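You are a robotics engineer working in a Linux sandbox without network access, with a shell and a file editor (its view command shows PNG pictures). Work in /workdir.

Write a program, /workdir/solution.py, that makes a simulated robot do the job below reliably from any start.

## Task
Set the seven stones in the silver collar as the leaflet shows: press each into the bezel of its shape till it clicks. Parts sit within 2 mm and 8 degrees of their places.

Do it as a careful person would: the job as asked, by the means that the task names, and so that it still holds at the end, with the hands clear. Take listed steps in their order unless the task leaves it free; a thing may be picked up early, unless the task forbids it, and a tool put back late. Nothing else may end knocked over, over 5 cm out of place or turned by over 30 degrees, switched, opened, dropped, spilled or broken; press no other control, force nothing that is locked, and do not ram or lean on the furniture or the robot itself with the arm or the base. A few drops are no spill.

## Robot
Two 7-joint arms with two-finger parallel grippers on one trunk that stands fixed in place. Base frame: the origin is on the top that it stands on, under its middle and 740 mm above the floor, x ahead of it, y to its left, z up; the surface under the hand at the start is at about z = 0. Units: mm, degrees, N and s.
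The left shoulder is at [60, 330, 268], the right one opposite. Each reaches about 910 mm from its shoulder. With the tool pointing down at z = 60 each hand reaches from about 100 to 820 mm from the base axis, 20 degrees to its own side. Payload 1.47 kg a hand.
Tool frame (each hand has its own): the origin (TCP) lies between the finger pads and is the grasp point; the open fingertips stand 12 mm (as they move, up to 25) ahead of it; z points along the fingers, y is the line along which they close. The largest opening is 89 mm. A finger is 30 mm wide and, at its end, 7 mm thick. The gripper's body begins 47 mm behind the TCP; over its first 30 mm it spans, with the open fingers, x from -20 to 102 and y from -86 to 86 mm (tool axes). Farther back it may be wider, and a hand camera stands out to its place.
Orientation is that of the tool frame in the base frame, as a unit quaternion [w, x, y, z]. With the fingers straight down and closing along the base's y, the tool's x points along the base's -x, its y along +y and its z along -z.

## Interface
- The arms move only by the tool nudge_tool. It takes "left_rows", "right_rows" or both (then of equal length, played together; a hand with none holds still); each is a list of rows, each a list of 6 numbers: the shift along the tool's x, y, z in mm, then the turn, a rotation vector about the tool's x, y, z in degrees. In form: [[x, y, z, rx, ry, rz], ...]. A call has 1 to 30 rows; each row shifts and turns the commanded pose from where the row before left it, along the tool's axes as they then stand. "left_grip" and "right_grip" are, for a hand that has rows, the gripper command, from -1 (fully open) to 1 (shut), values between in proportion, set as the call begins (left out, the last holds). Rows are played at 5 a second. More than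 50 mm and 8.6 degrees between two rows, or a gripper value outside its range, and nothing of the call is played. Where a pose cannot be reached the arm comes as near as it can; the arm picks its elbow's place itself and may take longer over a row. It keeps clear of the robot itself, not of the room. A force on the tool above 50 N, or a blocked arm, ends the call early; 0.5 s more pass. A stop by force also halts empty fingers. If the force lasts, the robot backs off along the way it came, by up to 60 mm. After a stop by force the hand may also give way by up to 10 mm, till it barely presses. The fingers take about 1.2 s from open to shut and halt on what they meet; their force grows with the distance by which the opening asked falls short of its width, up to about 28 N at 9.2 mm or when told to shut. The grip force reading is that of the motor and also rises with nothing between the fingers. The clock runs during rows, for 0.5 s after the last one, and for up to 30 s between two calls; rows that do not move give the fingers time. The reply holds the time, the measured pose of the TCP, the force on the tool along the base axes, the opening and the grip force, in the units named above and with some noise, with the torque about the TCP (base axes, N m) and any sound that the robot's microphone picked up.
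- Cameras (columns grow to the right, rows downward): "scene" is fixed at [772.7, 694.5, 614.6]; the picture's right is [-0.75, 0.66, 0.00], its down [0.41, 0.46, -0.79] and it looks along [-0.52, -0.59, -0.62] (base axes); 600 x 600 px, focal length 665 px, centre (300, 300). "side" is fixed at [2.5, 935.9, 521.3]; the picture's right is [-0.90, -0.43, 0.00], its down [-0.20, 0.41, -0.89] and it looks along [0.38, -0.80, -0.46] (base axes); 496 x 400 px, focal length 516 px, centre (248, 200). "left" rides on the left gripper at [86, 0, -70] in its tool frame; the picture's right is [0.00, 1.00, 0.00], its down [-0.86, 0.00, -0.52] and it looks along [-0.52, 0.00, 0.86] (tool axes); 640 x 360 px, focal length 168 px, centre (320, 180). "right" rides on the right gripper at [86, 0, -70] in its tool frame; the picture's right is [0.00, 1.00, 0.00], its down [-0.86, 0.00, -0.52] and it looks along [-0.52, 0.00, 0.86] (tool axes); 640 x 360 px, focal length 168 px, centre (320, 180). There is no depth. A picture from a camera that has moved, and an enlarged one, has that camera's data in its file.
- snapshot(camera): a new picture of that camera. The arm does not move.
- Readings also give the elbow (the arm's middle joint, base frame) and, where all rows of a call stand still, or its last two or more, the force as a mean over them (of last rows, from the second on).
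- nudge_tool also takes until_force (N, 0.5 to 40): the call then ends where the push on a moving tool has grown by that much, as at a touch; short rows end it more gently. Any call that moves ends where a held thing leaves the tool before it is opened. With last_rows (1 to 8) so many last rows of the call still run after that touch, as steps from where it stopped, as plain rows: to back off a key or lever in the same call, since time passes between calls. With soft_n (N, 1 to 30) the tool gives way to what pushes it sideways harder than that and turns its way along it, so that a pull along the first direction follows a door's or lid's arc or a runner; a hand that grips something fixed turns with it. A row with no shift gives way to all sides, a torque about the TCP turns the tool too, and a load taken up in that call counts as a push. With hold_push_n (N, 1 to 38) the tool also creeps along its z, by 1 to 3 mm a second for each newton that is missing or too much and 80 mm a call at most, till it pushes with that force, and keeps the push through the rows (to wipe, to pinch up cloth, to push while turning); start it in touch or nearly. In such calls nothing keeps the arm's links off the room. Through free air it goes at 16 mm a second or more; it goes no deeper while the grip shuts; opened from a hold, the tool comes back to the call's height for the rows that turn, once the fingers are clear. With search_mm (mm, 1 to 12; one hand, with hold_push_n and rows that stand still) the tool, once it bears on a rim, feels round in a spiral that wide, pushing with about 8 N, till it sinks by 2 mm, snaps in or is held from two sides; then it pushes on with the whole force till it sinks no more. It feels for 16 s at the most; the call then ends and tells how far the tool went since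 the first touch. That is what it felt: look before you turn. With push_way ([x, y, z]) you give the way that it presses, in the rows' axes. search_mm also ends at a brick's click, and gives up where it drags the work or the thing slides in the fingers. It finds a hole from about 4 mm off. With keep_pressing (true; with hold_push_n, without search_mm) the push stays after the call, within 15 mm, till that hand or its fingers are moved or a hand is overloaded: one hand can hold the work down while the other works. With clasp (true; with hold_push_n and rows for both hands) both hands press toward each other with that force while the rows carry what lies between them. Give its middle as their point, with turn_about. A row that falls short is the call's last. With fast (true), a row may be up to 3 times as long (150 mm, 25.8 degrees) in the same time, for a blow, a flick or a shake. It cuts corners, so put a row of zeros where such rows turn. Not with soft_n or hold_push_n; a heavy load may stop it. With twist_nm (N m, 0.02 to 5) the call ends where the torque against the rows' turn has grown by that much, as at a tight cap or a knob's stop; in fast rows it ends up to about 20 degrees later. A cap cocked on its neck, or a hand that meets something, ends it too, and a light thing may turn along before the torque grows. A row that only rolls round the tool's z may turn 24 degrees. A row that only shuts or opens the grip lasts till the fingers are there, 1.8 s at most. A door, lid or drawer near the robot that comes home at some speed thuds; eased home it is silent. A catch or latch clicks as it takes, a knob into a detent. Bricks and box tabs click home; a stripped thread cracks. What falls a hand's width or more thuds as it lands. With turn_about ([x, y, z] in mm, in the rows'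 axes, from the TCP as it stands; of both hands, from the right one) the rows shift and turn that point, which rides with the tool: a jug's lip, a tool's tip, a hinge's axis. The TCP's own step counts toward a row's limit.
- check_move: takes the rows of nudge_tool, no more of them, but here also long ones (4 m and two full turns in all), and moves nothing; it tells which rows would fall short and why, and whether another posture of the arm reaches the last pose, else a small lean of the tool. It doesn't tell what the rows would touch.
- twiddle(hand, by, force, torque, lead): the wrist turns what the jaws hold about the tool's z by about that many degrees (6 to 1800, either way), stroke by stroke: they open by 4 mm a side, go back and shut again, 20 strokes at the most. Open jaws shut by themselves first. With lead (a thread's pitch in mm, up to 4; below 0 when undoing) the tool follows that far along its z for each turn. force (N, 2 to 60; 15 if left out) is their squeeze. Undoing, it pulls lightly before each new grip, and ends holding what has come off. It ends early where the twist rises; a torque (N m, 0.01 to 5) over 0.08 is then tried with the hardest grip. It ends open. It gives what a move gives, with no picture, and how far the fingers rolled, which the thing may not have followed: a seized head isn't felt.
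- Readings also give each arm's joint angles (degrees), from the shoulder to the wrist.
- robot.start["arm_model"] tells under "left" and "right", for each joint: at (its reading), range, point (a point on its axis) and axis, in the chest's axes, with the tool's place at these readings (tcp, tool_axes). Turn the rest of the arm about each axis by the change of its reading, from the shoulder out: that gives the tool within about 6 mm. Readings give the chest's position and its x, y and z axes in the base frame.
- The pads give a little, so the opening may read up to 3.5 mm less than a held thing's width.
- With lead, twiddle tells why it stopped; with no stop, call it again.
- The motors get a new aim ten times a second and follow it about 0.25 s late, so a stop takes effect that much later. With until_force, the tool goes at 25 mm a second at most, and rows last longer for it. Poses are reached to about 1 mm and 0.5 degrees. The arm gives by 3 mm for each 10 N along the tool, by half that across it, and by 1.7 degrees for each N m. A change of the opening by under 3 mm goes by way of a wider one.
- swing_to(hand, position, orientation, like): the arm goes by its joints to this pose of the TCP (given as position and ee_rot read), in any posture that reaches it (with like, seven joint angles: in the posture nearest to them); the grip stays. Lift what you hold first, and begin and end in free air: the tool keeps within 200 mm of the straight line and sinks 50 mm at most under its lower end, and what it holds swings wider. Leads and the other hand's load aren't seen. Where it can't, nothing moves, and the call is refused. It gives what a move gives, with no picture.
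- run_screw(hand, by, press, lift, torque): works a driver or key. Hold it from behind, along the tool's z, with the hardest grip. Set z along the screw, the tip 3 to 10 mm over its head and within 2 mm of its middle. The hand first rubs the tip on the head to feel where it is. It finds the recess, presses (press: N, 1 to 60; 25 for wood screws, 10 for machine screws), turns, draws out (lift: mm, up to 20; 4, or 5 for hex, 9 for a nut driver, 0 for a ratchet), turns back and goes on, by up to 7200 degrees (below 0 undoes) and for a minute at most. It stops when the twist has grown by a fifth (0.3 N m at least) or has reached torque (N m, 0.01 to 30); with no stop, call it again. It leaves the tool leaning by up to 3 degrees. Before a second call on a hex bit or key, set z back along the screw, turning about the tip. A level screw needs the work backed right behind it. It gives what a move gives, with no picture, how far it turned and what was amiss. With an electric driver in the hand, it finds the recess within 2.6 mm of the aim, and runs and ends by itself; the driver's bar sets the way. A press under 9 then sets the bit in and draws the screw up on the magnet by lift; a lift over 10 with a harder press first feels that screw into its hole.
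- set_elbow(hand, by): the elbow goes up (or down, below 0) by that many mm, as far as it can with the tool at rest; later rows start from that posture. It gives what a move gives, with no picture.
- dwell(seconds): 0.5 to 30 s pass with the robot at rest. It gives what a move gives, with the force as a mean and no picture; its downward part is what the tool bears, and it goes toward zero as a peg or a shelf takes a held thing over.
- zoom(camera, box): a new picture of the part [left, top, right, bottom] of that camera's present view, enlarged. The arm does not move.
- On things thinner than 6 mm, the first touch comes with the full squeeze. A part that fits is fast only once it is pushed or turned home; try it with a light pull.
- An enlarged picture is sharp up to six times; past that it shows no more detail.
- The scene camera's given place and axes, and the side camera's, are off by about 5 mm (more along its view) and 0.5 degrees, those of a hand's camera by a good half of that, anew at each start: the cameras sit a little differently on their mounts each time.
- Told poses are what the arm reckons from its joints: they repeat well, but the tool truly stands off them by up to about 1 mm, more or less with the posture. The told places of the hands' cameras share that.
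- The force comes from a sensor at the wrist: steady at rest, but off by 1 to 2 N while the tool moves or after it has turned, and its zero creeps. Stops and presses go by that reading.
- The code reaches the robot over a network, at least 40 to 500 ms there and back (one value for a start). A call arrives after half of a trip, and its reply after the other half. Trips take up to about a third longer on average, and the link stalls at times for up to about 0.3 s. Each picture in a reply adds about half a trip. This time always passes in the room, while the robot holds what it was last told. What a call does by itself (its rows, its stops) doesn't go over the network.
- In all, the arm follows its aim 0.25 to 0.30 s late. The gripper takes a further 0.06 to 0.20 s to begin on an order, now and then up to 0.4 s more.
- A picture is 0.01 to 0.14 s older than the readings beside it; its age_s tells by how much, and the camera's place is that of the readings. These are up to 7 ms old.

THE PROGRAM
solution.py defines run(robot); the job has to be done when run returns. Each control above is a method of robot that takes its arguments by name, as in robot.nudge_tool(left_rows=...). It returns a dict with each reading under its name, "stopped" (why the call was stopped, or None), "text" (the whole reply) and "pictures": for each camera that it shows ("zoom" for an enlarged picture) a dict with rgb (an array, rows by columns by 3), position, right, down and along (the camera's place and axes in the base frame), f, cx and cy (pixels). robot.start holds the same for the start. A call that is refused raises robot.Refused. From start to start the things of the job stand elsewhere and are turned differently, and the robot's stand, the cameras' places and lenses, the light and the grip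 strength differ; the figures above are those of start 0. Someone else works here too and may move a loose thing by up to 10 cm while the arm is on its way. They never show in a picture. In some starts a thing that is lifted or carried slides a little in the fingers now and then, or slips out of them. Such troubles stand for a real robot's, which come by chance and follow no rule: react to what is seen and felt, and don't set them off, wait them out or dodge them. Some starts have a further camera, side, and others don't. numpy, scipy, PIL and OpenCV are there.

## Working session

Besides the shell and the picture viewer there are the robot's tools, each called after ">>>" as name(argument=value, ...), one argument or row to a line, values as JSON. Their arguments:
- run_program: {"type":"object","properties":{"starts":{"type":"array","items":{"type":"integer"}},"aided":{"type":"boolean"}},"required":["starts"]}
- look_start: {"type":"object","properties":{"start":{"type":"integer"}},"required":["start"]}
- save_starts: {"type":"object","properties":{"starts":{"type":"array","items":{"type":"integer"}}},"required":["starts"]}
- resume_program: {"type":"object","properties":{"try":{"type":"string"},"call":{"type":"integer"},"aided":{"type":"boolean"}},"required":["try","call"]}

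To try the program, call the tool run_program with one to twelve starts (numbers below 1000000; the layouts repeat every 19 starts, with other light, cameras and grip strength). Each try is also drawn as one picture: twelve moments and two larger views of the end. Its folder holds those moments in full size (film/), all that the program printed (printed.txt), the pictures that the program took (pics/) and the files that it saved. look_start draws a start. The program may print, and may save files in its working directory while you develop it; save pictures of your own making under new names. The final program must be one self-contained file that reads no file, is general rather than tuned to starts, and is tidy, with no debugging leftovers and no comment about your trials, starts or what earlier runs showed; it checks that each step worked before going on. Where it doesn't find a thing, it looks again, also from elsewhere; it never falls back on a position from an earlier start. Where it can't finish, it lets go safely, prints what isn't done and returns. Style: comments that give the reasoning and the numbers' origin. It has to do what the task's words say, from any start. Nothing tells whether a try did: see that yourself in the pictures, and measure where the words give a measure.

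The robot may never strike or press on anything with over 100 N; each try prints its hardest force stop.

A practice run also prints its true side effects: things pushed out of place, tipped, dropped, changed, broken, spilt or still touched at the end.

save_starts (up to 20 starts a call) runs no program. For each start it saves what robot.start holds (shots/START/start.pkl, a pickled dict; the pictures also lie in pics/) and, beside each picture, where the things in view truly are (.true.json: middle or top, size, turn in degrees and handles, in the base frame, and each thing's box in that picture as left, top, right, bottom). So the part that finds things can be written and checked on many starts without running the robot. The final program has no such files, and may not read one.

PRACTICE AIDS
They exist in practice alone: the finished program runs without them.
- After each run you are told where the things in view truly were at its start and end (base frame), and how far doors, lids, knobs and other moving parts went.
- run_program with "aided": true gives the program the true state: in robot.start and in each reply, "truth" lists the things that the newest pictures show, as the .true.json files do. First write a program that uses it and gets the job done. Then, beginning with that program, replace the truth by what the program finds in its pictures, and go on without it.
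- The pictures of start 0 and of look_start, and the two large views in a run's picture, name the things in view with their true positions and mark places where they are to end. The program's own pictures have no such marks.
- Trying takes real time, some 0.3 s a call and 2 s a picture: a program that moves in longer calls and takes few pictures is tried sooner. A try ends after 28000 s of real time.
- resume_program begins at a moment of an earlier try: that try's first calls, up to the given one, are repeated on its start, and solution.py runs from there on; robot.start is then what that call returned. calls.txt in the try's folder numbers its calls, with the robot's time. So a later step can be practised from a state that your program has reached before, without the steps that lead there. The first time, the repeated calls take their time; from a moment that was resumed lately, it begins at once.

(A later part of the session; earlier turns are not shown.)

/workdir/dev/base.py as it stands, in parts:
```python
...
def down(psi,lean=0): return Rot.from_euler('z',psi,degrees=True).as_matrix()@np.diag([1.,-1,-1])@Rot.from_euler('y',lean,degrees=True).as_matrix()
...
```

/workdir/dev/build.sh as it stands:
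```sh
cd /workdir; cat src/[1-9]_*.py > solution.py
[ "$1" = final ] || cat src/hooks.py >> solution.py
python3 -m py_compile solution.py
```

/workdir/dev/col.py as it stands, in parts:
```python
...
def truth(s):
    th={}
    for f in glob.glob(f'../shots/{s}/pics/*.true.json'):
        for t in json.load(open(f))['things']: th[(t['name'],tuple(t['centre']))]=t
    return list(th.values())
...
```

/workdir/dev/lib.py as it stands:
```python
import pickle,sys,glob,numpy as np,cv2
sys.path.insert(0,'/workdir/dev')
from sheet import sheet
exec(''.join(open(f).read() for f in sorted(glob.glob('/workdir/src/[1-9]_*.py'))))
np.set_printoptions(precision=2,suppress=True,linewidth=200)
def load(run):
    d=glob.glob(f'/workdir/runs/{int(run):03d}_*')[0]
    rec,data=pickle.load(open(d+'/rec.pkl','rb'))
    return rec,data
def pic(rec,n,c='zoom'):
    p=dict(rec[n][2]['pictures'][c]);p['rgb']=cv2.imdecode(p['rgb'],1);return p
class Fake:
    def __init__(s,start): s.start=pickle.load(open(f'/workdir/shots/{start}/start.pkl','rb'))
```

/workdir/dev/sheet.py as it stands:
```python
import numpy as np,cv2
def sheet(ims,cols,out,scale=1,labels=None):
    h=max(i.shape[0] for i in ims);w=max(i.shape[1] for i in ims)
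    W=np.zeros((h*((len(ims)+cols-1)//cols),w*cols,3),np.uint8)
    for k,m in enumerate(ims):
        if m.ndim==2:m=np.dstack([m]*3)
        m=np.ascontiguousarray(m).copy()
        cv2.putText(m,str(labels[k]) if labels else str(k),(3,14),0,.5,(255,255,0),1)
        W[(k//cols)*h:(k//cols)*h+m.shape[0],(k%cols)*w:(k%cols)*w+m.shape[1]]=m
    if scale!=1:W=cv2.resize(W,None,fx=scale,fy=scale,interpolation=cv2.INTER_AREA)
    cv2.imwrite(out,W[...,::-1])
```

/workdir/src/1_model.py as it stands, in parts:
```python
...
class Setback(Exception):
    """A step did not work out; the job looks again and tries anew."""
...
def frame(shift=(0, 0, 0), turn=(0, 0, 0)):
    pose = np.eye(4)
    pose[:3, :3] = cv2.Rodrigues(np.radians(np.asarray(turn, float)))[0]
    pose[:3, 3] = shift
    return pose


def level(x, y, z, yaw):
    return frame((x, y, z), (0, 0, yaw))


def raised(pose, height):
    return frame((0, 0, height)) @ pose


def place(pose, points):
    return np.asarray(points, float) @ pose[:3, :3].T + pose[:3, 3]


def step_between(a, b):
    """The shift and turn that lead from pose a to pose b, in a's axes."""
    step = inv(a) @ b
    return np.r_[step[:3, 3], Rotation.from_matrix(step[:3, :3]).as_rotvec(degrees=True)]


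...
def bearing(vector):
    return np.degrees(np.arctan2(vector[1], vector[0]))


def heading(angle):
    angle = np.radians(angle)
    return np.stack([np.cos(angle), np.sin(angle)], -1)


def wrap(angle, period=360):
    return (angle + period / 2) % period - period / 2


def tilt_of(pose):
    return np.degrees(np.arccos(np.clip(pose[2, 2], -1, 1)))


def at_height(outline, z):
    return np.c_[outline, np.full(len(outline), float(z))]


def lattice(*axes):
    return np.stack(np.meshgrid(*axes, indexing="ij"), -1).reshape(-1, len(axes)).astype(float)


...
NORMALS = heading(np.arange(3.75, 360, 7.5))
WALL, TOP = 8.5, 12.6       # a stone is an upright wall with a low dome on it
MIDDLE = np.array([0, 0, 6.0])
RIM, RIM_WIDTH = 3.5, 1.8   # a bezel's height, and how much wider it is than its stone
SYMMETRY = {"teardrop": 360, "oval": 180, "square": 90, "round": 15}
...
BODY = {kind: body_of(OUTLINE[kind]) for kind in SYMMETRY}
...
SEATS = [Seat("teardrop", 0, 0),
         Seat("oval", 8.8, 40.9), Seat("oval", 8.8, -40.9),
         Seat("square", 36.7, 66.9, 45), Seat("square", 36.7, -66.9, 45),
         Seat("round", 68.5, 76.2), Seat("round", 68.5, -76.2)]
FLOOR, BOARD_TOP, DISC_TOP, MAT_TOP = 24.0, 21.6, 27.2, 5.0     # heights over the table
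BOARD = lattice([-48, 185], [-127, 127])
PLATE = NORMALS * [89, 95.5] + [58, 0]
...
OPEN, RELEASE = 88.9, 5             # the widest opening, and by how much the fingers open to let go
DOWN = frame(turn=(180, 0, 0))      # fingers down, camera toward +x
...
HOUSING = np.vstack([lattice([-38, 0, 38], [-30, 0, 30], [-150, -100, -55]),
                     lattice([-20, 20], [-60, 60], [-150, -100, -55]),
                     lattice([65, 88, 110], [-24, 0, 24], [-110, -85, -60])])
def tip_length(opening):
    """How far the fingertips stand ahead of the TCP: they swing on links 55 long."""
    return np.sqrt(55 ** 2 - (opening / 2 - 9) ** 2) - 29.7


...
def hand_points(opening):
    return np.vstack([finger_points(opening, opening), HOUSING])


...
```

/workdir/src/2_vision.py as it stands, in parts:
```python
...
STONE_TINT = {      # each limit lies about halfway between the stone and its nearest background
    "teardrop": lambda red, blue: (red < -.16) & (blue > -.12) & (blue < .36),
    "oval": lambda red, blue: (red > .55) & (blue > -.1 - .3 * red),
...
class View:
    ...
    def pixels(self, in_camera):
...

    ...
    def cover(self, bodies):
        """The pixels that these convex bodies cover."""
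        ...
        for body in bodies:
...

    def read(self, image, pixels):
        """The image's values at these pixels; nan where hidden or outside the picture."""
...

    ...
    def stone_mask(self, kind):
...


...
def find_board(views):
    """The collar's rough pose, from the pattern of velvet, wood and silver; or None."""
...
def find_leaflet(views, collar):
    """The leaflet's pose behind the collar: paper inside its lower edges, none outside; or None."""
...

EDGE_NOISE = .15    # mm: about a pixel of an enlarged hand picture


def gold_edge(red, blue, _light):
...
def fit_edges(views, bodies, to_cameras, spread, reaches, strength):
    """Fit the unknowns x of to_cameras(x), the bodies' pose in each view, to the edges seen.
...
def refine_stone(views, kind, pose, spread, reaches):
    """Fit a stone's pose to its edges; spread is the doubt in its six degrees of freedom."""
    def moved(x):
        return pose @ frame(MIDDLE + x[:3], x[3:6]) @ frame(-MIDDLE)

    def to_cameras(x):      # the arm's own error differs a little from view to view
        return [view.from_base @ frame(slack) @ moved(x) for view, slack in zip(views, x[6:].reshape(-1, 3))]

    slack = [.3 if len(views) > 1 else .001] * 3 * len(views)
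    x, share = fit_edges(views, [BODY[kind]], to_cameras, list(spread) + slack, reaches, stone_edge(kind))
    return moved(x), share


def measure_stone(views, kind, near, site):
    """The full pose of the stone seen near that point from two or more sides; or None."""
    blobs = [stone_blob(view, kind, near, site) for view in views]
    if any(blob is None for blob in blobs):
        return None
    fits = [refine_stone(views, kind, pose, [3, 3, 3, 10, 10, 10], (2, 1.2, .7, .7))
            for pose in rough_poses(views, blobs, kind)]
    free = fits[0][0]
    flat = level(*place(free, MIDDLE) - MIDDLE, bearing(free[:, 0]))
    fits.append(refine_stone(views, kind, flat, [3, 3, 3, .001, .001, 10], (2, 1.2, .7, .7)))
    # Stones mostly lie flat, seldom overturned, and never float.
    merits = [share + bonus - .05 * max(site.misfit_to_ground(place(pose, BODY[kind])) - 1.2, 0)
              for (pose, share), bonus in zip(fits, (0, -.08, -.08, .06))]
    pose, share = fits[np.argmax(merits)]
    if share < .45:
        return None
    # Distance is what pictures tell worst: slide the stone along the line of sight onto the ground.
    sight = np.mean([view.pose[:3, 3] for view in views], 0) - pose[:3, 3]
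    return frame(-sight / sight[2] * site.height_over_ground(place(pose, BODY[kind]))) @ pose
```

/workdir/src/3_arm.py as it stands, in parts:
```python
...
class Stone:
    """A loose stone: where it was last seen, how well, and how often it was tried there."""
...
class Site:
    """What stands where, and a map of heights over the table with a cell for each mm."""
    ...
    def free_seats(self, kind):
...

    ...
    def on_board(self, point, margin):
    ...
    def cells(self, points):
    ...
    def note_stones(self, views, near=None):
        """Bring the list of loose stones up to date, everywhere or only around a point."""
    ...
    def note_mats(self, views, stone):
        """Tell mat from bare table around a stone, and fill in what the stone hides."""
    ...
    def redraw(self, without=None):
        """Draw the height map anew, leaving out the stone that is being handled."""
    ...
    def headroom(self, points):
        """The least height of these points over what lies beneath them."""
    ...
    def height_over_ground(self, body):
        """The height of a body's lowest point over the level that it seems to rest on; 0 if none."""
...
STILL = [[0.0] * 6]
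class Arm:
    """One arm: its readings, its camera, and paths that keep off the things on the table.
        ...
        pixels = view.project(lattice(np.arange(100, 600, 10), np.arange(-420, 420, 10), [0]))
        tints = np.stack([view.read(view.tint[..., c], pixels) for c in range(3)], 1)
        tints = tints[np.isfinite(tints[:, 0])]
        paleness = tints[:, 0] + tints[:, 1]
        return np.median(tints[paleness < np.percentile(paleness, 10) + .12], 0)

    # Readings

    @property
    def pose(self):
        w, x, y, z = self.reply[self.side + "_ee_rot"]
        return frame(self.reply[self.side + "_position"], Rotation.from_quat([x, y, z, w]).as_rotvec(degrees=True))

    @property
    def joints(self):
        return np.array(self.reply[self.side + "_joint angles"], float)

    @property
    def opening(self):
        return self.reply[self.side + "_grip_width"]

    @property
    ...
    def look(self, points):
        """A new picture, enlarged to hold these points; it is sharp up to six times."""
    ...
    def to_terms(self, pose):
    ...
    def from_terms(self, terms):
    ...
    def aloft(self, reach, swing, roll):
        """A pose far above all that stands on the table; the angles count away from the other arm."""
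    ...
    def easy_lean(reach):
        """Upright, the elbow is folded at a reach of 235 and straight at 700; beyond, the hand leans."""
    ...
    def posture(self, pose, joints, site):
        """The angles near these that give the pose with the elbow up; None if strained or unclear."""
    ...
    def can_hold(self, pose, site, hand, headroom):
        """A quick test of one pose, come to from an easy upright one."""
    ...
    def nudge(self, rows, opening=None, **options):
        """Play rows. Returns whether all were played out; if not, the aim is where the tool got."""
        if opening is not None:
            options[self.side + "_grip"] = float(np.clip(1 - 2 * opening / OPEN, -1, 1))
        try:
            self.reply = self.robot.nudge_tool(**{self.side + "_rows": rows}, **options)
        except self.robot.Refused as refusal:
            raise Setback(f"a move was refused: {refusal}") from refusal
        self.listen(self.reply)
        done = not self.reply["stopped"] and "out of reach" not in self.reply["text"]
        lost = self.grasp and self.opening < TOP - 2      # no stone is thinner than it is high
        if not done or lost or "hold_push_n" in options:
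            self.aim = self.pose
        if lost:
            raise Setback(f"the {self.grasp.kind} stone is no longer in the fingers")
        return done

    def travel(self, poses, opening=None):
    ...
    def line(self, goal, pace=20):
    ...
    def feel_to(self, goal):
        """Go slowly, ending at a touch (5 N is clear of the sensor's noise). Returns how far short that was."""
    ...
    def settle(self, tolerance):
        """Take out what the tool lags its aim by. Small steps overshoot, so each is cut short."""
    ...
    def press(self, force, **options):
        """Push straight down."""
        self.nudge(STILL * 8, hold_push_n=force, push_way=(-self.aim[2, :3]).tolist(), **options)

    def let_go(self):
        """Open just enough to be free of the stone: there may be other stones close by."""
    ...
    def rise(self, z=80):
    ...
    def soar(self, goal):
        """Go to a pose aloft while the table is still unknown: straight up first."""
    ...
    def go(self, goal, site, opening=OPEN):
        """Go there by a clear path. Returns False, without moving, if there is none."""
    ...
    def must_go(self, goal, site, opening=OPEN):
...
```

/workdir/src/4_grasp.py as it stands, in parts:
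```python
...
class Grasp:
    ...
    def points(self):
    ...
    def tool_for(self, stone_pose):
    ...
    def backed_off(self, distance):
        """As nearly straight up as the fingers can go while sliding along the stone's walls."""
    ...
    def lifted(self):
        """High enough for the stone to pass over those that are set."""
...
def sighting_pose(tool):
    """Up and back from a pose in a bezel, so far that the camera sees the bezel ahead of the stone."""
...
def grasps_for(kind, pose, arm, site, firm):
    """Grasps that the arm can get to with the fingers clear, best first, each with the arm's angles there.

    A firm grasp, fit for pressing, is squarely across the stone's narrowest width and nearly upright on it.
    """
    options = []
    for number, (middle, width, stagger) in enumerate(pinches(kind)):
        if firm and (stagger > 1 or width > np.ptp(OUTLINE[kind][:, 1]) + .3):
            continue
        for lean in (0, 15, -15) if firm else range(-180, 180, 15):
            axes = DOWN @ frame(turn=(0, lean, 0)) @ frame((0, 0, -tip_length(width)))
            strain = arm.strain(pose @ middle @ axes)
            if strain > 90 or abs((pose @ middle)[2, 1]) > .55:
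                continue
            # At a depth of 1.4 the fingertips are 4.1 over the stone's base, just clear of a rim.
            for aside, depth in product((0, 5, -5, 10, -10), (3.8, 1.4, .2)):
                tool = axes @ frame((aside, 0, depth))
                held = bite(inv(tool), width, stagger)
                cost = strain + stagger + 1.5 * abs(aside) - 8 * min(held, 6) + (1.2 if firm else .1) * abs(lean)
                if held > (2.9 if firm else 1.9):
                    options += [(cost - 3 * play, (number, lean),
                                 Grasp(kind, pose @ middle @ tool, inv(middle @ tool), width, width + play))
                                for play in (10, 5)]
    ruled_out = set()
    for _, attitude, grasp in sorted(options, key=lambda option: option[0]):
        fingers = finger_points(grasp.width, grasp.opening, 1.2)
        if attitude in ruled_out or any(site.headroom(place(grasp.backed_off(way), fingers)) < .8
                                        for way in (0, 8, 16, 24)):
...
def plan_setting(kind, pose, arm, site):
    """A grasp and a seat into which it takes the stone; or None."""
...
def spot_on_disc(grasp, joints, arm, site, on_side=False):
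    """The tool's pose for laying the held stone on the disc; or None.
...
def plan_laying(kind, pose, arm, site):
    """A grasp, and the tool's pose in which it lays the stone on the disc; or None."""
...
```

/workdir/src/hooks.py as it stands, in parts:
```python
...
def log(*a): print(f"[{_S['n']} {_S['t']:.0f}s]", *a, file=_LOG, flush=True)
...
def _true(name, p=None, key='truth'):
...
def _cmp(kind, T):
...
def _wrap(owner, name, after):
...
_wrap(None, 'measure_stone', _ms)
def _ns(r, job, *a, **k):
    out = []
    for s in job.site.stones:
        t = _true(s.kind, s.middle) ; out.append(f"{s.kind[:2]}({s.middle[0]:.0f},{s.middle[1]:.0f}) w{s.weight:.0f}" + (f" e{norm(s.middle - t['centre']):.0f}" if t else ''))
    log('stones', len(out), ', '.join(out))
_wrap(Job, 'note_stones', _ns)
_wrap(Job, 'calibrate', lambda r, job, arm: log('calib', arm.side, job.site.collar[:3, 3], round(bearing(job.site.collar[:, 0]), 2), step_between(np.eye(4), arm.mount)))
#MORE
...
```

```bash
cd /workdir && grep '^push' runs/004_start0/log.txt | cut -c1-150; python3 - <<'EOF'
def sub(f,a,b,n=1):
    s=open(f).read(); assert s.count(a)>=1,(f,a); open(f,'w').write(s.replace(a,b) if n==0 else s.replace(a,b,n))
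sub('src/2_vision.py','return pose @ frame(MIDDLE + x[:3], x[3:6]) @ frame(-MIDDLE)','return frame(x[:3]) @ pose @ frame(MIDDLE, x[3:6]) @ frame(-MIDDLE)')
sub('src/2_vision.py','''spread is the doubt in its six degrees of freedom."""''','''spread is the doubt in its place (base axes) and turn (its own)."""''')
sub('src/2_vision.py','''def measure_stone(''','''def recheck_stone(view, kind, pose):
    """Correct a stone's place and heading from one picture; None if it isn't about there."""
    pose, share = refine_stone([view], kind, pose, [3, 3, FIXED, FIXED, FIXED, 6], (3, 2, 1.2, .7, .7))
    return pose if share > .45 else None


def recheck_collar(view, collar, seat):
    """Correct the collar's pose from the bezels around this one; None if they aren't about there."""
    def moved(x):
        return collar @ seat.pose @ level(x[0], x[1], 0, x[2]) @ inv(seat.pose)

    fits = [fit_edges([view], [other.wall for other in SEATS], lambda x: [view.from_base @ moved(x)],
                      [5, 5, 3], reaches + (1.5, .8, .8), gold_edge) for reaches in ((2.5,), (8, 6, 4, 2.5))]
    x, share = max(fits, key=lambda fit: fit[1])
    return moved(x) if share > .45 else None


def measure_stone(''')
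sub('src/2_vision.py','[3, 3, 3, .001, .001, 10]','[3, 3, 3, FIXED, FIXED, 10]')
sub('src/2_vision.py','> 1 else .001]','> 1 else FIXED]')
sub('src/2_vision.py','EDGE_NOISE = .15    # mm: about a pixel of an enlarged hand picture\n','EDGE_NOISE = .15    # mm: about a pixel of an enlarged hand picture\nFIXED = 1e-3        # the spread of an unknown that is to stay as it is\n')
EOF
cat > src/5_job.py <<'EOF'
# ---------------------------------------------------------------- the job

class Job:
    def __init__(self, robot):
        self.arms = [Arm(robot, "left"), Arm(robot, "right")]
        self.arm = self.arms[0]     # one works at a time, the other rests
        self.site = None

    def fly(self, pose):
        if self.site is None or not self.arm.go(pose, self.site):
            self.arm.soar(pose)

    def use(self, arm):
        if arm is not self.arm:
            self.fly(self.arm.rest)
            self.arm = arm

    # Finding things

    def outlooks(self):
        """Pictures of the table from aloft: one from each hand, then more and more from other places."""
        views = []
        for terms in ((280, 0, 90), (380, -40, 0), (280, 55, 0), (500, -10, -60)):
            for arm in sorted(self.arms, key=lambda arm: arm is not self.arm):
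                self.use(arm)
                self.fly(arm.aloft(*terms))
                views.append(arm.look(lattice([0, 850], [0, 1.6 * arm.shoulder[1]], [0])))
            yield views

    def set_up(self):
        for views in self.outlooks():
            collar = find_board(views)
            leaflet = None if collar is None else find_leaflet(views, collar)
            if leaflet is not None:
                self.site = Site(collar, leaflet, [arm.shoulder for arm in self.arms])
                if all(self.calibrate(arm) for arm in self.arms[::-1]):
                    self.site.note_stones(views)
                    return
        raise Setback("the collar and its leaflet were not found")

    def collar_views(self, rolls):
        arm, site = self.arm, self.site
        middle = place(site.collar, [35, 0, 0])[:2]
        for roll in np.array(rolls) * np.sign(arm.shoulder[1]):
            yaw = bearing(middle - arm.shoulder) + roll
            if arm.go(level(*middle - 40 * heading(yaw), 115, yaw) @ DOWN, site):
                yield arm.look(place(site.collar, at_height(PLATE[PLATE[:, 0] < 95], 0)))

    def calibrate(self, arm):
        """Seen from all round, the bezels give both the collar's pose and the camera's true place."""
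        self.use(arm)
        site = self.site
        views = list(self.collar_views([110, 35, -35, -110]))
        if len(views) < 2:
            return False

        def to_cameras(x):
            collar = site.collar @ level(x[0], x[1], 0, x[2])
            return [inv(frame(x[3:6], x[6:9])) @ view.from_base @ frame(slack[:3]) @ collar @ frame(turn=slack[3:])
                    for view, slack in zip(views, x[9:].reshape(-1, 6))]

        spread = [10, 10, 5, 4, 4, 4, .2, .2, .2] + [.1, .1, .1, .02, .02, .02] * len(views)
        walls = [seat.wall for seat in SEATS]
        x, share = fit_edges(views, walls, to_cameras, spread, (9, 7, 5, 3, 1.5, .8, .8), gold_edge)
        if share < .5:
            return False
        site.collar = site.board = site.collar @ level(x[0], x[1], 0, x[2])
        arm.mount = arm.mount @ frame(x[3:6], x[6:9])
        site.redraw()
        return True

    def choose(self, kind):
        """The most promising loose stone of a kind. If none is known, search from aloft, then on the board."""
        site = self.site
        searches = self.outlooks()
        while not any(stone.kind == kind for stone in site.stones):
            views = next(searches, None)
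            if views is None:
                site.stones.append(Stone(kind, place(site.board, [*BOARD.mean(0), 6])))
            else:
                site.note_stones(views[-2:])
        return min((stone for stone in site.stones if stone.kind == kind),
                   key=lambda stone: (stone.tries // 2, -stone.weight))

    def viewpoints(self, middle):
        """Poses over a stone that have it in view, each with the camera's side and a cost."""
        arm = self.arm
        outward = bearing(middle[:2] - arm.shoulder)
        for back, roll in product((15, -25, 60, 110), range(-120, 121, 20)):
            way = heading(outward + roll)
            out = middle[:2] + back * way - arm.shoulder
            pose = arm.from_terms([norm(out), bearing(out), max(middle[2], 12) + 62 + .4 * abs(back),
                                   wrap(outward + roll - bearing(out)), 0, arm.easy_lean(norm(out))])
            u, v = arm.lens.pixels(place(inv(pose @ arm.camera), middle)) - arm.lens.centre
            if abs(u) < 200 and -140 < v < 0 or abs(u) < 30 and 0 <= v < 90:   # above or between the fingers
                foot, eye = middle + np.r_[10 * way, -3], (pose @ arm.camera)[:3, 3]
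                sight = foot + np.outer(np.arange(4, 50, 2), (eye - foot) / norm(eye - foot))
                yield pose, roll, abs(back - 15) + 200 * (self.site.headroom(sight) < 0)

    def hover(self, stone, before=None):
        """Go to a viewpoint, about 80 degrees round from the one before. Returns the camera's side."""
        arm, site = self.arm, self.site
        now = arm.to_terms(arm.aim)[3]

        def cost(option):
            _, roll, own = option
            if before is None:      # each new try begins from another side
                return own + .2 * abs(roll - now) + .5 * abs(abs(roll) - (40 + 40 * stone.tries) % 120)
            return own + 2 * abs(abs(roll - before) - 80) + .2 * abs(roll)

        site.redraw(without=stone)
        for pose, roll, _ in sorted(self.viewpoints(stone.middle), key=cost):
            if ((before is None or abs(roll - before) >= 40)
                    and arm.can_hold(pose, site, hand_points(OPEN), 8) and arm.go(pose, site)):
                return roll
        raise Setback(f"the {arm.side} hand gets no view of the {stone.kind} stone")

    def study(self, stone):
        """See what lies around the stone by now, then measure it from two sides."""
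        arm, site = self.arm, self.site
        around = lattice([-20, 20], [-20, 20], [0])
        roll = self.hover(stone)
        site.note_stones([arm.look(stone.middle + 6 * around)], stone.middle)
        if stone not in site.stones:
            raise Setback(f"the {stone.kind} stone is not where it was expected")
        views = [arm.look(stone.middle + around)]
        self.hover(stone, roll)
        views.append(arm.look(stone.middle + around))
        site.note_mats(views, stone)
        site.redraw(without=stone)
        pose = measure_stone(views, stone.kind, stone.middle, site)
        if pose is None:
            raise Setback(f"the {stone.kind} stone's outline is unclear")
        stone.middle = place(pose, BODY[stone.kind]).mean(0)
        return pose

    # Handling a stone

    def pick(self, stone, grasp):
        arm, site = self.arm, self.site
        arm.nudge(STILL, grasp.opening)
        arm.must_go(grasp.backed_off(APPROACH), site, grasp.opening)
        pose = recheck_stone(arm.look([stone.middle]), stone.kind, grasp.tool @ grasp.hold)
        if pose is None:
            raise Setback(f"the {stone.kind} stone no longer lies as it was measured")
        if arm.feel_to(grasp.tool_for(pose)) > 1:
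            raise Setback(f"the fingers met something beside the {stone.kind} stone")
        arm.settle(.5)
        arm.nudge(STILL, 0)
        hold = inv(arm.pose) @ pose
        hold[1, 3] = grasp.hold[1, 3]       # the fingers centre it
        arm.grasp = replace(grasp, tool=arm.aim, hold=hold)
        site.stones.remove(stone)
        arm.travel(arm.line(arm.grasp.lifted(), 12))

    def line_up(self, seat):
        """The tool's pose for this seat. Stone and bezel are measured in the same
        picture, so that the arm's and the camera's errors cancel."""
        arm, site, grasp = self.arm, self.site, self.arm.grasp
        arm.must_go(sighting_pose(grasp.tool_for(site.collar @ seat.pose)), site)
        view = arm.look(np.vstack([place(site.collar @ seat.pose, at_height(32 * NORMALS, 0)),
                                   place(arm.pose @ grasp.hold, 1.4 * BODY[seat.kind])]))
        held = recheck_stone(view, seat.kind, view.tool @ grasp.hold)
        if held is None or abs(arm.opening - grasp.width) > 1.5:
            raise Setback(f"the {seat.kind} stone sits badly in the fingers")
        grasp.hold = inv(view.tool) @ held
        stones = [(seat.kind, held)] + [(other.kind, site.collar @ other.pose) for other in site.filled]
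        view.hidden |= view.cover([place(pose, BODY[kind]) for kind, pose in stones])
        collar = recheck_collar(view, site.collar, seat)
        if collar is None:
            raise Setback("the bezels are not where they were")
        site.collar = collar
        return grasp.tool_for(collar @ seat.pose)

    def insert(self, seat):
        arm = self.arm
        for _ in range(3):
            goal = self.line_up(seat)
            arm.travel(arm.line(raised(goal, 20)) + [raised(goal, height) for height in (18, 12, RIM + 3)])
            arm.settle(.4)
            arm.sounds.clear()
            arm.press(12, search_mm=3)
            entered = arm.pose[2, 3] - goal[2, 3] < RIM - 1
            if entered and not arm.clicked:
                arm.press(18)
            if entered or arm.clicked:
                stone = self.release()      # open first: a slight pull would pop it out again
                if not arm.clicked:
                    raise Setback(f"the {seat.kind} stone has not clicked")
                self.note_set(stone, seat)
                return
            arm.rise(goal[2, 3] + 20)
        raise Setback(f"the {seat.kind} stone stays on its bezel's rim")

    def press_home(self, stone, seat):
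        """Press a stone that already lies in its bezel's mouth with the shut fingertips."""
        arm, site = self.arm, self.site
        over = site.collar @ seat.pose
        home = level(*over[:2, 3], FLOOR + TOP + tip_length(0), bearing(over[:2, 3] - arm.shoulder)) @ DOWN
        arm.nudge(STILL, 0)
        arm.must_go(raised(home, 20), site, 0)
        arm.travel(arm.line(raised(home, 6)))
        arm.sounds.clear()
        arm.press(15)
        sunk = arm.pose[2, 3] - home[2, 3] < .8     # unclicked, a stone stands 2 higher
        arm.rise()
        if not (arm.clicked or sunk):
            raise Setback(f"the {seat.kind} stone does not go home")
        self.note_set(stone, seat)

    def note_set(self, stone, seat):
        self.site.stones.remove(stone)
        self.site.filled.append(seat)
        self.site.redraw()

    def release(self):
        """Let go and rise. Returns the stone, listed where it should lie now."""
        arm, site, grasp = self.arm, self.site, self.arm.grasp
        middle = place(arm.pose @ grasp.hold, BODY[grasp.kind]).mean(0)
        middle[2] = site.heights[site.cells(middle)] + TOP / 2
        site.stones.append(Stone(grasp.kind, middle))
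        arm.let_go()
        arm.rise()
        return site.stones[-1]

    def lay_down(self, goal):
        self.arm.must_go(raised(goal, 20), self.site)
        self.arm.feel_to(raised(goal, -.5))
        self.release()

    def recover(self):
        """After a setback, get the hand empty and clear: a stone goes on the disc, or else straight down."""
        arm, site = self.arm, self.site
        with suppress(Setback):
            if arm.holding:
                arm.rise()
                goal = spot_on_disc(replace(arm.grasp, tool=arm.aim), arm.joints, arm, site, on_side=True)
                if goal is not None:
                    self.lay_down(goal)
        with suppress(Setback):
            if arm.holding:
                arm.feel_to(raised(arm.aim, -site.headroom(place(arm.aim, arm.grasp.points()))))
        with suppress(Setback):
            if arm.grasp:
                self.release()
            arm.rise()

    # The whole

    def advance(self, kind):
        """Take one stone a step further: into its bezel, or else onto the disc."""
        site = self.site
        stone = self.choose(kind)
        # The nearer arm goes first (on the board, the one that is out); after two tries the other one.
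        lead = 400 * site.on_board(stone.middle, 0)
        arms = sorted(self.arms, key=lambda arm: norm(stone.middle[:2] - arm.shoulder) - lead * (arm is self.arm))
        try:
            self.use(arms[stone.tries % 3 == 2])
            pose = self.study(stone)
        finally:
            stone.tries += 1
        for seat in site.free_seats(kind):
            off = inv(site.collar @ seat.pose) @ pose
            if (norm(off[:2, 3]) < 1.8 and tilt_of(off) < 12 and abs(wrap(bearing(off[:, 0]), SYMMETRY[kind])) < 8
                    and stone.tries == 1):
                self.press_home(stone, seat)
                return
        if plan := plan_setting(kind, pose, self.arm, site):
            self.pick(stone, plan[0])
            self.insert(plan[1])
        elif plan := plan_laying(kind, pose, self.arm, site):
            self.pick(stone, plan[0])
            self.lay_down(plan[1] @ plan[0].hold @ inv(self.arm.grasp.hold))
        else:
            raise Setback(f"the {self.arm.side} hand finds no grip on the {kind} stone")

    def inspect(self):
        """Look at the finished collar; a seat counts as empty again if its stone shows from no side."""
        doubtful = list(self.site.filled)
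        for view in self.collar_views([0, 60, -60]):
            doubtful = [seat for seat in doubtful
                        if not view.stone_mask(seat.kind)[view.cover([place(self.site.collar, seat.stone)])].mean() > .5]
            if not doubtful:
                return True
        self.site.filled = [seat for seat in self.site.filled if seat not in doubtful]
        return False

    def set_stones(self):
        rounds = [0] * len(SEATS)
        while len(self.site.filled) < len(SEATS) or not self.inspect():
            kind = next(seat.kind for seat in SEATS if seat not in self.site.filled)
            rounds[len(self.site.filled)] += 1
            if max(rounds) > 20:
                raise Setback(f"a {kind} stone could not be set")
            try:
                self.advance(kind)
            except Setback as setback:
                print(f"Trying again: {setback}.")
                self.recover()


def run(robot):
    job = Job(robot)
    try:
        job.set_up()
        job.set_stones()
        print("All seven stones are set.")
    except Setback as setback:
        unset = [seat.kind for seat in SEATS if job.site is None or seat not in job.site.filled]
        print(f"Not done: {setback}. Not set: {', '.join(unset) or 'none'}.")
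        job.recover()
    with suppress(Setback):
        job.fly(job.arm.rest)
EOF
python3 - <<'EOF'
def sub(f,a,b,n=1):
    s=open(f).read(); assert s.count(a)>=1,(f,a); open(f,'w').write(s.replace(a,b) if n==0 else s.replace(a,b,n))
sub('/workdir/src/3_arm.py','''    @property
    def clicked(self):''','''    @property
    def holding(self):
        return self.grasp is not None and self.opening > TOP - 2     # no stone is thinner than it is high

    @property
    def clicked(self):''')
sub('/workdir/src/3_arm.py','lost = self.grasp and self.opening < TOP - 2      # no stone is thinner than it is high','lost = self.grasp and not self.holding')
h='/workdir/src/hooks.py'
sub(h,'''def _ns(r, job, *a, **k):
    out = []
    for s in job.site.stones:''','''def _ns(r, site, *a, **k):
    out = []
    for s in site.stones:''')
sub(h,"_wrap(Job, 'note_stones', _ns)","_wrap(Site, 'note_stones', _ns)")
sub(h,"log('calib', arm.side,","log('calib', r, arm.side,")
sub(h,"#MORE",'''def _g(g): return f"hold {step_between(DOWN, g.hold)} w {g.width} open {g.opening} tooltilt {180 - tilt_of(g.tool):.0f}"
_wrap(None, 'plan_setting', lambda r, k, p, arm, s: log('PLAN set', arm.side, r and (_g(r[0]), SEATS.index(r[1]), 'roll', round(arm.to_terms(r[0].tool)[3])), 'cpu', _S['cpu']))
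_wrap(None, 'plan_laying', lambda r, k, p, arm, s: log('PLAN lay', arm.side, r and (_g(r[0]), arm.to_terms(r[0].tool), arm.to_terms(r[1])), 'cpu', _S['cpu']))
def _fe(r, v, b, t, s, re, st): _S['share'] = round(r[1], 2)
_wrap(None, 'fit_edges', _fe)
def _rs(r, view, kind, pose):
    log('RECHECK', None if r is None else (step_between(inv(view.tool) @ pose, inv(view.tool) @ r)[5].round(1), view.tool[:3, :3].T @ (r - pose)[:3, 3], _cmp(kind, r)), _S['share'])
    _S['data'].append(dict(views=[(view.n, view.args, np.packbits(view.hidden))], kind=kind, pose=pose, result=r, tool=view.tool, truth=_true(kind, pose[:3, 3])))
_wrap(None, 'recheck_stone', _rs)
_wrap(Job, 'note_set', lambda r, job, stone, seat: log('SET', seat.kind, SEATS.index(seat)))
_wrap(Job, 'line_up', lambda r, job, seat: log('goal', r[:3, 3]))
_wrap(Job, 'advance', lambda *a: None)
_wrap(Job, 'inspect', lambda r, job: log('inspect', r))
#MORE''')
EOF
cat > dev/t2.py <<'EOF'
# offline planning over all layouts with true poses
from lib import *
import json,time
from col import truth
Arm.confirms=lambda s,p:True
for st in range(19):
    T=truth(st); T=list(T.values()) if isinstance(T,dict) else T
    R=Fake(st);arms=[Arm(R,'left'),Arm(R,'right')]
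    c=[t for t in T if 'collar' in t['name']][0];l=[t for t in T if 'leaflet' in t['name']][0]
    collar=level(*c['centre'][:2],24,c['yaw']+90)@frame((-61.5,0,0));leaf=level(*l['centre'][:2],0,l['yaw']+90)@frame((-96.5,0,0))
    site=Site(collar,leaf,[a.shoulder for a in arms])
    mats=[level(*t['centre'],t['yaw']) for t in T if 'mat' in t['name']]
    for m in mats: cv2.fillConvexPoly(site.mats,cv2.convexHull(np.stack(site.cells(place(m,lattice([-70,70],[-70,70],[0])))[::-1],1).astype(np.int32)),5.)
    P={}
    for t in T:
        k=t['name'].split()[0]
        if k in SYMMETRY:
            s=Stone(k,np.array(t['centre']));site.stones.append(s)
            turn=(0,0,0)
            if t['tilt']:
                m=min(mats,key=lambda m:norm(m[:3,3]-s.middle));loc=place(inv(m),s.middle);i=np.argmax(abs(loc[:2]));o=m[:3,i]*np.sign(loc[i]);turn=np.cross([0,0,1],o)*t['tilt']
            p=frame(s.middle,turn)@level(0,0,0,t['yaw']+(45 if k=='square' else 90))@frame((5 if k=='teardrop' else 0,0,-6.3))
            site.redraw(without=s);P[s]=raised(p,-site.height_over_ground(place(p,BODY[k])))
    job=Job(R);job.arms=arms;job.site=site
    out=[]
    for a in arms:
        for terms in ((280, 0, 90), (380, -40, 0), (280, 55, 0), (500, -10, -60)):
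            if not a.can_hold(a.aloft(*terms),site,hand_points(OPEN),0):out.append(f'NOALOFT{terms}')
    for s in sorted(P,key=lambda s:list(SYMMETRY).index(s.kind)):
        a=min(arms,key=lambda a:norm(a.shoulder-s.middle[:2]));job.arm=a
        def trav(poses,opening=None,a=a):
            j=a.joints
            for p in poses:
                jj=a.posture(p,j,site);j=j if jj is None else jj
            a.aim=poses[-1];a.reply=dict(a.reply);a.reply[a.side+'_joint angles']=j
        a.travel=trav;a.soar(a.rest)
        t0=time.time()
        try: r1=job.hover(s);r2=job.hover(s,r1)
        except Setback as e: out.append('NOVIEW')
        pl=plan_setting(s.kind,P[s],a,site);tag='set'
        if not pl: pl=plan_laying(s.kind,P[s],a,site);tag='LAY'
        if pl:
            g=pl[0];out.append(f"{s.kind[:2]} {tag} l{180-tilt_of(g.hold):.0f} {time.time()-t0:.1f}s")
        else: out.append(f'{s.kind[:2]} NONE {s.middle} {time.time()-t0:.1f}s')
        site.stones.remove(s);site.filled.append(pl[1] if tag=='set' else site.free_seats(s.kind)[0])
    print(st,' | '.join(out))
EOF
cat dev/col.py | head -12; bash dev/build.sh; python3 dev/t2.py
```

```text
push 66.3 [338.7 102.2  52.4] err [ 0.4 -0.3  7.6] [ 0.36 -0.03  0.48] F [-4.1, 5.2, 19.9] w 0.0 21.9 {}
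import pickle,json,glob,numpy as np,cv2
from sheet import *
np.set_printoptions(precision=2,suppress=True,linewidth=200)
def proj(s,P):
    d=P-s['position'];z=d@s['along']
    return np.stack([s['cx']+s['f']*(d@s['right'])/z,s['cy']+s['f']*(d@s['down'])/z],-1)-.5
def truth(s):
    th={}
    for f in glob.glob(f'../shots/{s}/pics/*.true.json'):
        for t in json.load(open(f))['things']: th[(t['name'],tuple(t['centre']))]=t
    return list(th.values())
if __name__=='__main__':Traceback (most recent call last):
  File "/workdir/dev/t2.py", line 9, in <module>
    c=[t for t in T if 'collar' in t['name']][0];l=[t for t in T if 'leaflet' in t['name']][0]
      ~~~~~~~~~~~~~~~~~~~~~~~~~~~~~~~~~~~~~~~^^^
IndexError: list index out of range
```

```bash
cd /workdir/dev && python3 t2.py
```

```text
0 te LAY l0 0.6s | ov set l0 0.2s | ov set l0 0.1s | sq LAY l45 0.4s | sq set l0 0.1s | ro LAY l15 0.8s | ro LAY l15 0.8s
1 te LAY l15 0.7s | ov LAY l0 0.5s | ov set l0 0.1s | sq LAY l30 0.5s | sq LAY l30 0.6s | ro LAY l15 0.9s | ro set l0 0.3s
2 te LAY l0 0.6s | ov LAY l30 0.6s | ov set l0 0.1s | sq LAY l30 0.5s | sq set l0 0.1s | ro NONE [157. 329.   6.] 0.9s | ro set l15 0.4s
3 te LAY l0 0.7s | ov LAY l15 0.5s | ov set l0 0.1s | sq set l0 0.1s | sq set l15 0.2s | ro LAY l15 0.9s | ro LAY l30 0.8s
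4 te LAY l15 0.6s | ov set l0 0.2s | ov set l0 0.1s | sq set l0 0.2s | sq set l0 0.2s | ro LAY l0 0.8s | ro LAY l30 0.7s
5 te LAY l0 0.6s | ov set l0 0.1s | ov set l0 0.1s | sq LAY l30 0.6s | sq set l0 0.2s | ro LAY l0 0.8s | ro LAY l15 0.7s
6 te LAY l0 0.6s | ov set l0 0.1s | ov set l15 0.2s | sq set l0 0.2s | sq set l0 0.2s | ro LAY l0 0.8s | ro LAY l0 0.9s
7 te LAY l0 0.6s | ov set l0 0.1s | ov LAY l30 0.5s | sq LAY l45 0.4s | sq set l0 0.2s | ro LAY l0 0.8s | ro LAY l0 0.7s
8 te set l15 0.2s | ov set l0 0.1s | ov set l15 0.2s | sq set l15 0.2s | sq LAY l15 0.5s | ro LAY l0 0.8s | ro LAY l0 0.7s
9 te LAY l15 0.5s | ov set l0 0.1s | ov set l0 0.1s | sq set l0 0.2s | sq set l0 0.2s | ro LAY l15 0.8s | ro LAY l0 0.8s
10 te LAY l0 0.6s | ov LAY l30 0.4s | ov set l0 0.1s | sq set l15 0.2s | sq LAY l15 0.6s | ro LAY l0 0.7s | ro LAY l0 0.7s
11 te LAY l15 0.5s | ov set l0 0.1s | ov set l0 0.1s | sq set l0 0.1s | sq set l0 0.2s | ro LAY l0 0.7s | ro set l0 0.3s
12 te LAY l0 0.5s | ov LAY l0 0.5s | ov LAY l15 0.4s | sq set l15 0.2s | sq set l0 0.1s | ro LAY l15 0.7s | ro LAY l0 0.7s
13 te LAY l0 0.6s | ov set l0 0.1s | ov set l0 0.1s | sq set l0 0.1s | sq set l0 0.1s | ro LAY l0 0.7s | ro LAY l0 0.7s
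14 te LAY l15 0.5s | ov set l15 0.2s | ov set l0 0.1s | sq LAY l45 0.4s | sq LAY l15 0.5s | ro LAY l0 0.7s | ro LAY l15 0.7s
15 te LAY l0 0.6s | ov LAY l15 0.6s | ov set l0 0.1s | sq set l0 0.2s | sq set l0 0.1s | ro LAY l15 0.7s | ro LAY l0 0.7s
16 te set l0 0.2s | ov set l0 0.1s | ov set l0 0.2s | sq set l0 0.1s | sq set l0 0.1s | ro LAY l0 0.7s | ro LAY l30 0.6s
17 te LAY l15 0.6s | ov set l0 0.2s | ov set l0 0.1s | sq set l0 0.1s | sq LAY l15 0.5s | ro LAY l0 0.7s | ro LAY l30 0.8s
18 te LAY l0 0.5s | ov LAY l30 0.5s | ov set l0 0.1s | sq set l0 0.2s | sq LAY l30 0.4s | ro LAY l0 0.7s | ro LAY l30 0.6s
```

```bash
cd /workdir && python3 - <<'EOF'
def sub(f,a,b,n=1):
    s=open(f).read(); assert s.count(a)>=1,(f,a); open(f,'w').write(s.replace(a,b) if n==0 else s.replace(a,b,n))
g='src/4_grasp.py'
sub(g,"narrowest width and nearly upright on it.","narrowest width and upright on it.")
sub(g,"for lean in (0, 15, -15) if firm","for lean in [0] if firm")
sub(g,"product((0, 5, -5, 10, -10), (3.8, 1.4, .2)):","product((0, 5, -5, 10, -10), (1.4, .3) if firm else (3.8, 2.6, 1.4, .3)):")
sub(g,"(1.2 if firm else .1) * abs(lean)",".1 * abs(lean)")
sub(g,"if held > (2.9 if firm else 1.9):","if held > 1.9:")
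sub('src/3_arm.py','''        """Push straight down."""
        self.nudge(STILL * 8, hold_push_n=force, push_way=(-self.aim[2, :3]).tolist(), **options)''','''        self.nudge(STILL * 8, hold_push_n=force, **options)''')
EOF
cat > dev/sub.py <<'EOF'
def sub(f,a,b,n=1):
    import glob
    f=glob.glob('/workdir/src/'+f+'*')[0]
    s=open(f).read(); assert s.count(a)>=1,(f,a); open(f,'w').write(s.replace(a,b) if n==0 else s.replace(a,b,n))
EOF
cd dev; cat > t1.py <<'EOF'
from lib import *
a=Arm(Fake(0),'left');site=Site(level(400,0,24,0),level(2000,0,0,0),[a.shoulder,-a.shoulder])
a.limits=np.array([[-999,999]]*7)
for lean in (20,25,30,35,40):
  for aside in (0,10,-10):
    t=level(157,329,5.5,0)@DOWN@frame(turn=(0,-lean,0))@frame((aside,0,-25.3+1.4))
    pts=place(t,hand_points(28))
    o=[]
    for h in (0,40):
        j=a.posture(a.from_terms([250,0,80,0,0,15]),np.array([0,-10,0,143,0,47,0.]),site);j=a.posture(raised(t,h),j,site);o.append(None if j is None else j[3].round(1))
    print(lean,aside,a.to_terms(t),site.headroom(pts[:-len(HOUSING)]).round(1),site.headroom(pts[-len(HOUSING):]).round(1),norm(pts[:,:2]-a.shoulder,axis=1).min().round(1),o)
EOF
python3 t1.py; python3 t2.py
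```

```text
20 0 [105.31  -0.5   27.96   0.5   -0.18  20.  ] 0.6 46.7 85.0 [np.float64(183.9), np.float64(181.5)]
20 10 [114.71  -0.46  24.54   0.46  -0.16  20.  ] -2.8 43.3 94.3 [np.float64(182.1), np.float64(180.1)]
20 -10 [95.91 -0.55 31.38  0.55 -0.19 20.  ] 4.1 50.1 75.7 [np.float64(185.7), np.float64(182.8)]
25 0 [107.24  -0.49  27.16   0.49  -0.22  25.  ] -0.3 35.1 85.6 [np.float64(179.2), np.float64(177.4)]
25 10 [116.3   -0.46  22.93   0.46  -0.2   25.  ] -4.5 30.8 94.6 [np.float64(177.5), np.float64(176.0)]
25 -10 [98.17 -0.54 31.39  0.54 -0.24 25.  ] 3.9 39.3 76.7 [np.float64(180.9), np.float64(178.8)]
30 0 [109.09  -0.49  26.2    0.49  -0.25  30.  ] -1.4 23.2 86.2 [np.float64(174.7), np.float64(173.3)]
30 10 [117.75  -0.45  21.2    0.45  -0.24  30.  ] -6.4 18.2 94.8 [np.float64(173.1), np.float64(171.9)]
30 -10 [100.43  -0.53  31.2    0.53  -0.28  30.  ] 3.6 28.2 77.6 [np.float64(176.3), np.float64(174.6)]
35 0 [110.84  -0.48  25.08   0.48  -0.29  35.  ] -2.4 11.1 86.8 [np.float64(170.2), np.float64(169.3)]
35 10 [119.04  -0.44  19.34   0.44  -0.27  35.  ] -8.1 5.4 94.9 [np.float64(168.6), np.float64(168.0)]
35 -10 [102.65  -0.52  30.81   0.52  -0.32  35.  ] 3.3 16.9 78.7 [np.float64(171.9), np.float64(170.6)]
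40 0 [112.5   -0.47  23.81   0.47  -0.33  40.  ] -3.3 -0.9 87.6 [np.float64(165.8), np.float64(165.3)]
40 10 [120.16  -0.44  17.38   0.44  -0.31  40.  ] -9.8 -7.4 95.1 [np.float64(164.2), np.float64(164.0)]
40 -10 [104.84  -0.5   30.24   0.5   -0.35  40.  ] 3.1 5.5 80.0 [np.float64(167.3), np.float64(166.5)]
0 te set l0 0.1s | ov set l0 0.1s | ov set l0 0.1s | sq LAY l45 0.4s | sq set l0 0.1s | ro LAY l15 0.6s | ro LAY l15 0.6s
1 te LAY l15 0.5s | ov LAY l0 0.5s | ov set l0 0.1s | sq LAY l30 0.5s | sq LAY l30 0.5s | ro LAY l15 0.5s | ro set l0 0.1s
2 te set l0 0.1s | ov LAY l30 0.5s | ov set l0 0.1s | sq LAY l30 0.5s | sq set l0 0.1s | ro NONE [157. 329.   6.] 0.7s | ro LAY l15 0.6s
3 te set l0 0.1s | ov LAY l15 0.4s | ov set l0 0.1s | sq set l0 0.1s | sq LAY l15 0.5s | ro LAY l15 0.6s | ro LAY l30 0.6s
4 te LAY l15 0.5s | ov set l0 0.1s | ov set l0 0.1s | sq set l0 0.1s | sq set l0 0.1s | ro set l0 0.1s | ro LAY l30 0.6s
5 te set l0 0.1s | ov set l0 0.1s | ov set l0 0.1s | sq LAY l30 0.5s | sq set l0 0.1s | ro set l0 0.1s | ro LAY l15 0.5s
6 te set l0 0.1s | ov set l0 0.1s | ov LAY l15 0.5s | sq set l0 0.1s | sq set l0 0.1s | ro set l0 0.1s | ro set l0 0.1s
7 te set l0 0.1s | ov set l0 0.1s | ov LAY l30 0.5s | sq LAY l45 0.4s | sq set l0 0.1s | ro set l0 0.1s | ro set l0 0.1s
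8 te LAY l15 0.4s | ov set l0 0.1s | ov LAY l0 0.5s | sq LAY l15 0.5s | sq LAY l0 0.5s | ro set l0 0.1s | ro set l0 0.1s
9 te LAY l15 0.4s | ov set l0 0.1s | ov set l0 0.1s | sq set l0 0.1s | sq set l0 0.1s | ro LAY l15 0.6s | ro set l0 0.1s
10 te set l0 0.1s | ov LAY l30 0.5s | ov set l0 0.1s | sq LAY l15 0.5s | sq LAY l15 0.5s | ro set l0 0.1s | ro set l0 0.1s
11 te LAY l15 0.4s | ov set l0 0.1s | ov set l0 0.1s | sq set l0 0.1s | sq set l0 0.1s | ro set l0 0.1s | ro set l0 0.1s
12 te set l0 0.1s | ov LAY l0 0.5s | ov LAY l30 0.4s | sq LAY l15 0.5s | sq set l0 0.1s | ro LAY l15 0.5s | ro set l0 0.1s
13 te set l0 0.1s | ov set l0 0.1s | ov set l0 0.1s | sq set l0 0.1s | sq set l0 0.1s | ro set l0 0.1s | ro set l0 0.1s
14 te LAY l15 0.4s | ov LAY l15 0.5s | ov set l0 0.1s | sq LAY l45 0.4s | sq LAY l15 0.5s | ro set l0 0.1s | ro LAY l15 0.6s
15 te set l0 0.1s | ov LAY l15 0.5s | ov set l0 0.1s | sq set l0 0.1s | sq set l0 0.1s | ro LAY l15 0.6s | ro set l0 0.1s
16 te set l0 0.1s | ov set l0 0.1s | ov set l0 0.1s | sq set l0 0.1s | sq set l0 0.1s | ro set l0 0.1s | ro LAY l30 0.5s
17 te LAY l15 0.5s | ov set l0 0.1s | ov set l0 0.1s | sq set l0 0.1s | sq LAY l15 0.5s | ro set l0 0.1s | ro LAY l30 0.6s
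18 te set l0 0.2s | ov LAY l30 0.5s | ov set l0 0.1s | sq set l0 0.1s | sq LAY l30 0.4s | ro set l0 0.1s | ro LAY l30 0.5s
```

```bash
cd /workdir/dev && python3 - <<'EOF'
from sub import sub
sub('4',"range(-180, 180, 15):","range(-180, 180, 5):")
sub('4',"range(-60, 61, 15))","range(-60, 61, 5))")
EOF
python3 t2.py | head -3; cd ..; bash dev/build.sh
```

```text
0 te set l0 0.1s | ov set l0 0.1s | ov set l0 0.1s | sq LAY l35 1.1s | sq set l0 0.1s | ro LAY l10 1.2s | ro LAY l10 1.2s
1 te LAY l10 1.0s | ov LAY l0 1.1s | ov set l0 0.1s | sq LAY l35 1.1s | sq LAY l25 1.2s | ro LAY l10 1.2s | ro set l0 0.1s
2 te set l0 0.1s | ov LAY l25 1.2s | ov set l0 0.1s | sq LAY l25 1.1s | sq set l0 0.1s | ro LAY l35 1.1s | ro LAY l15 1.2s
```

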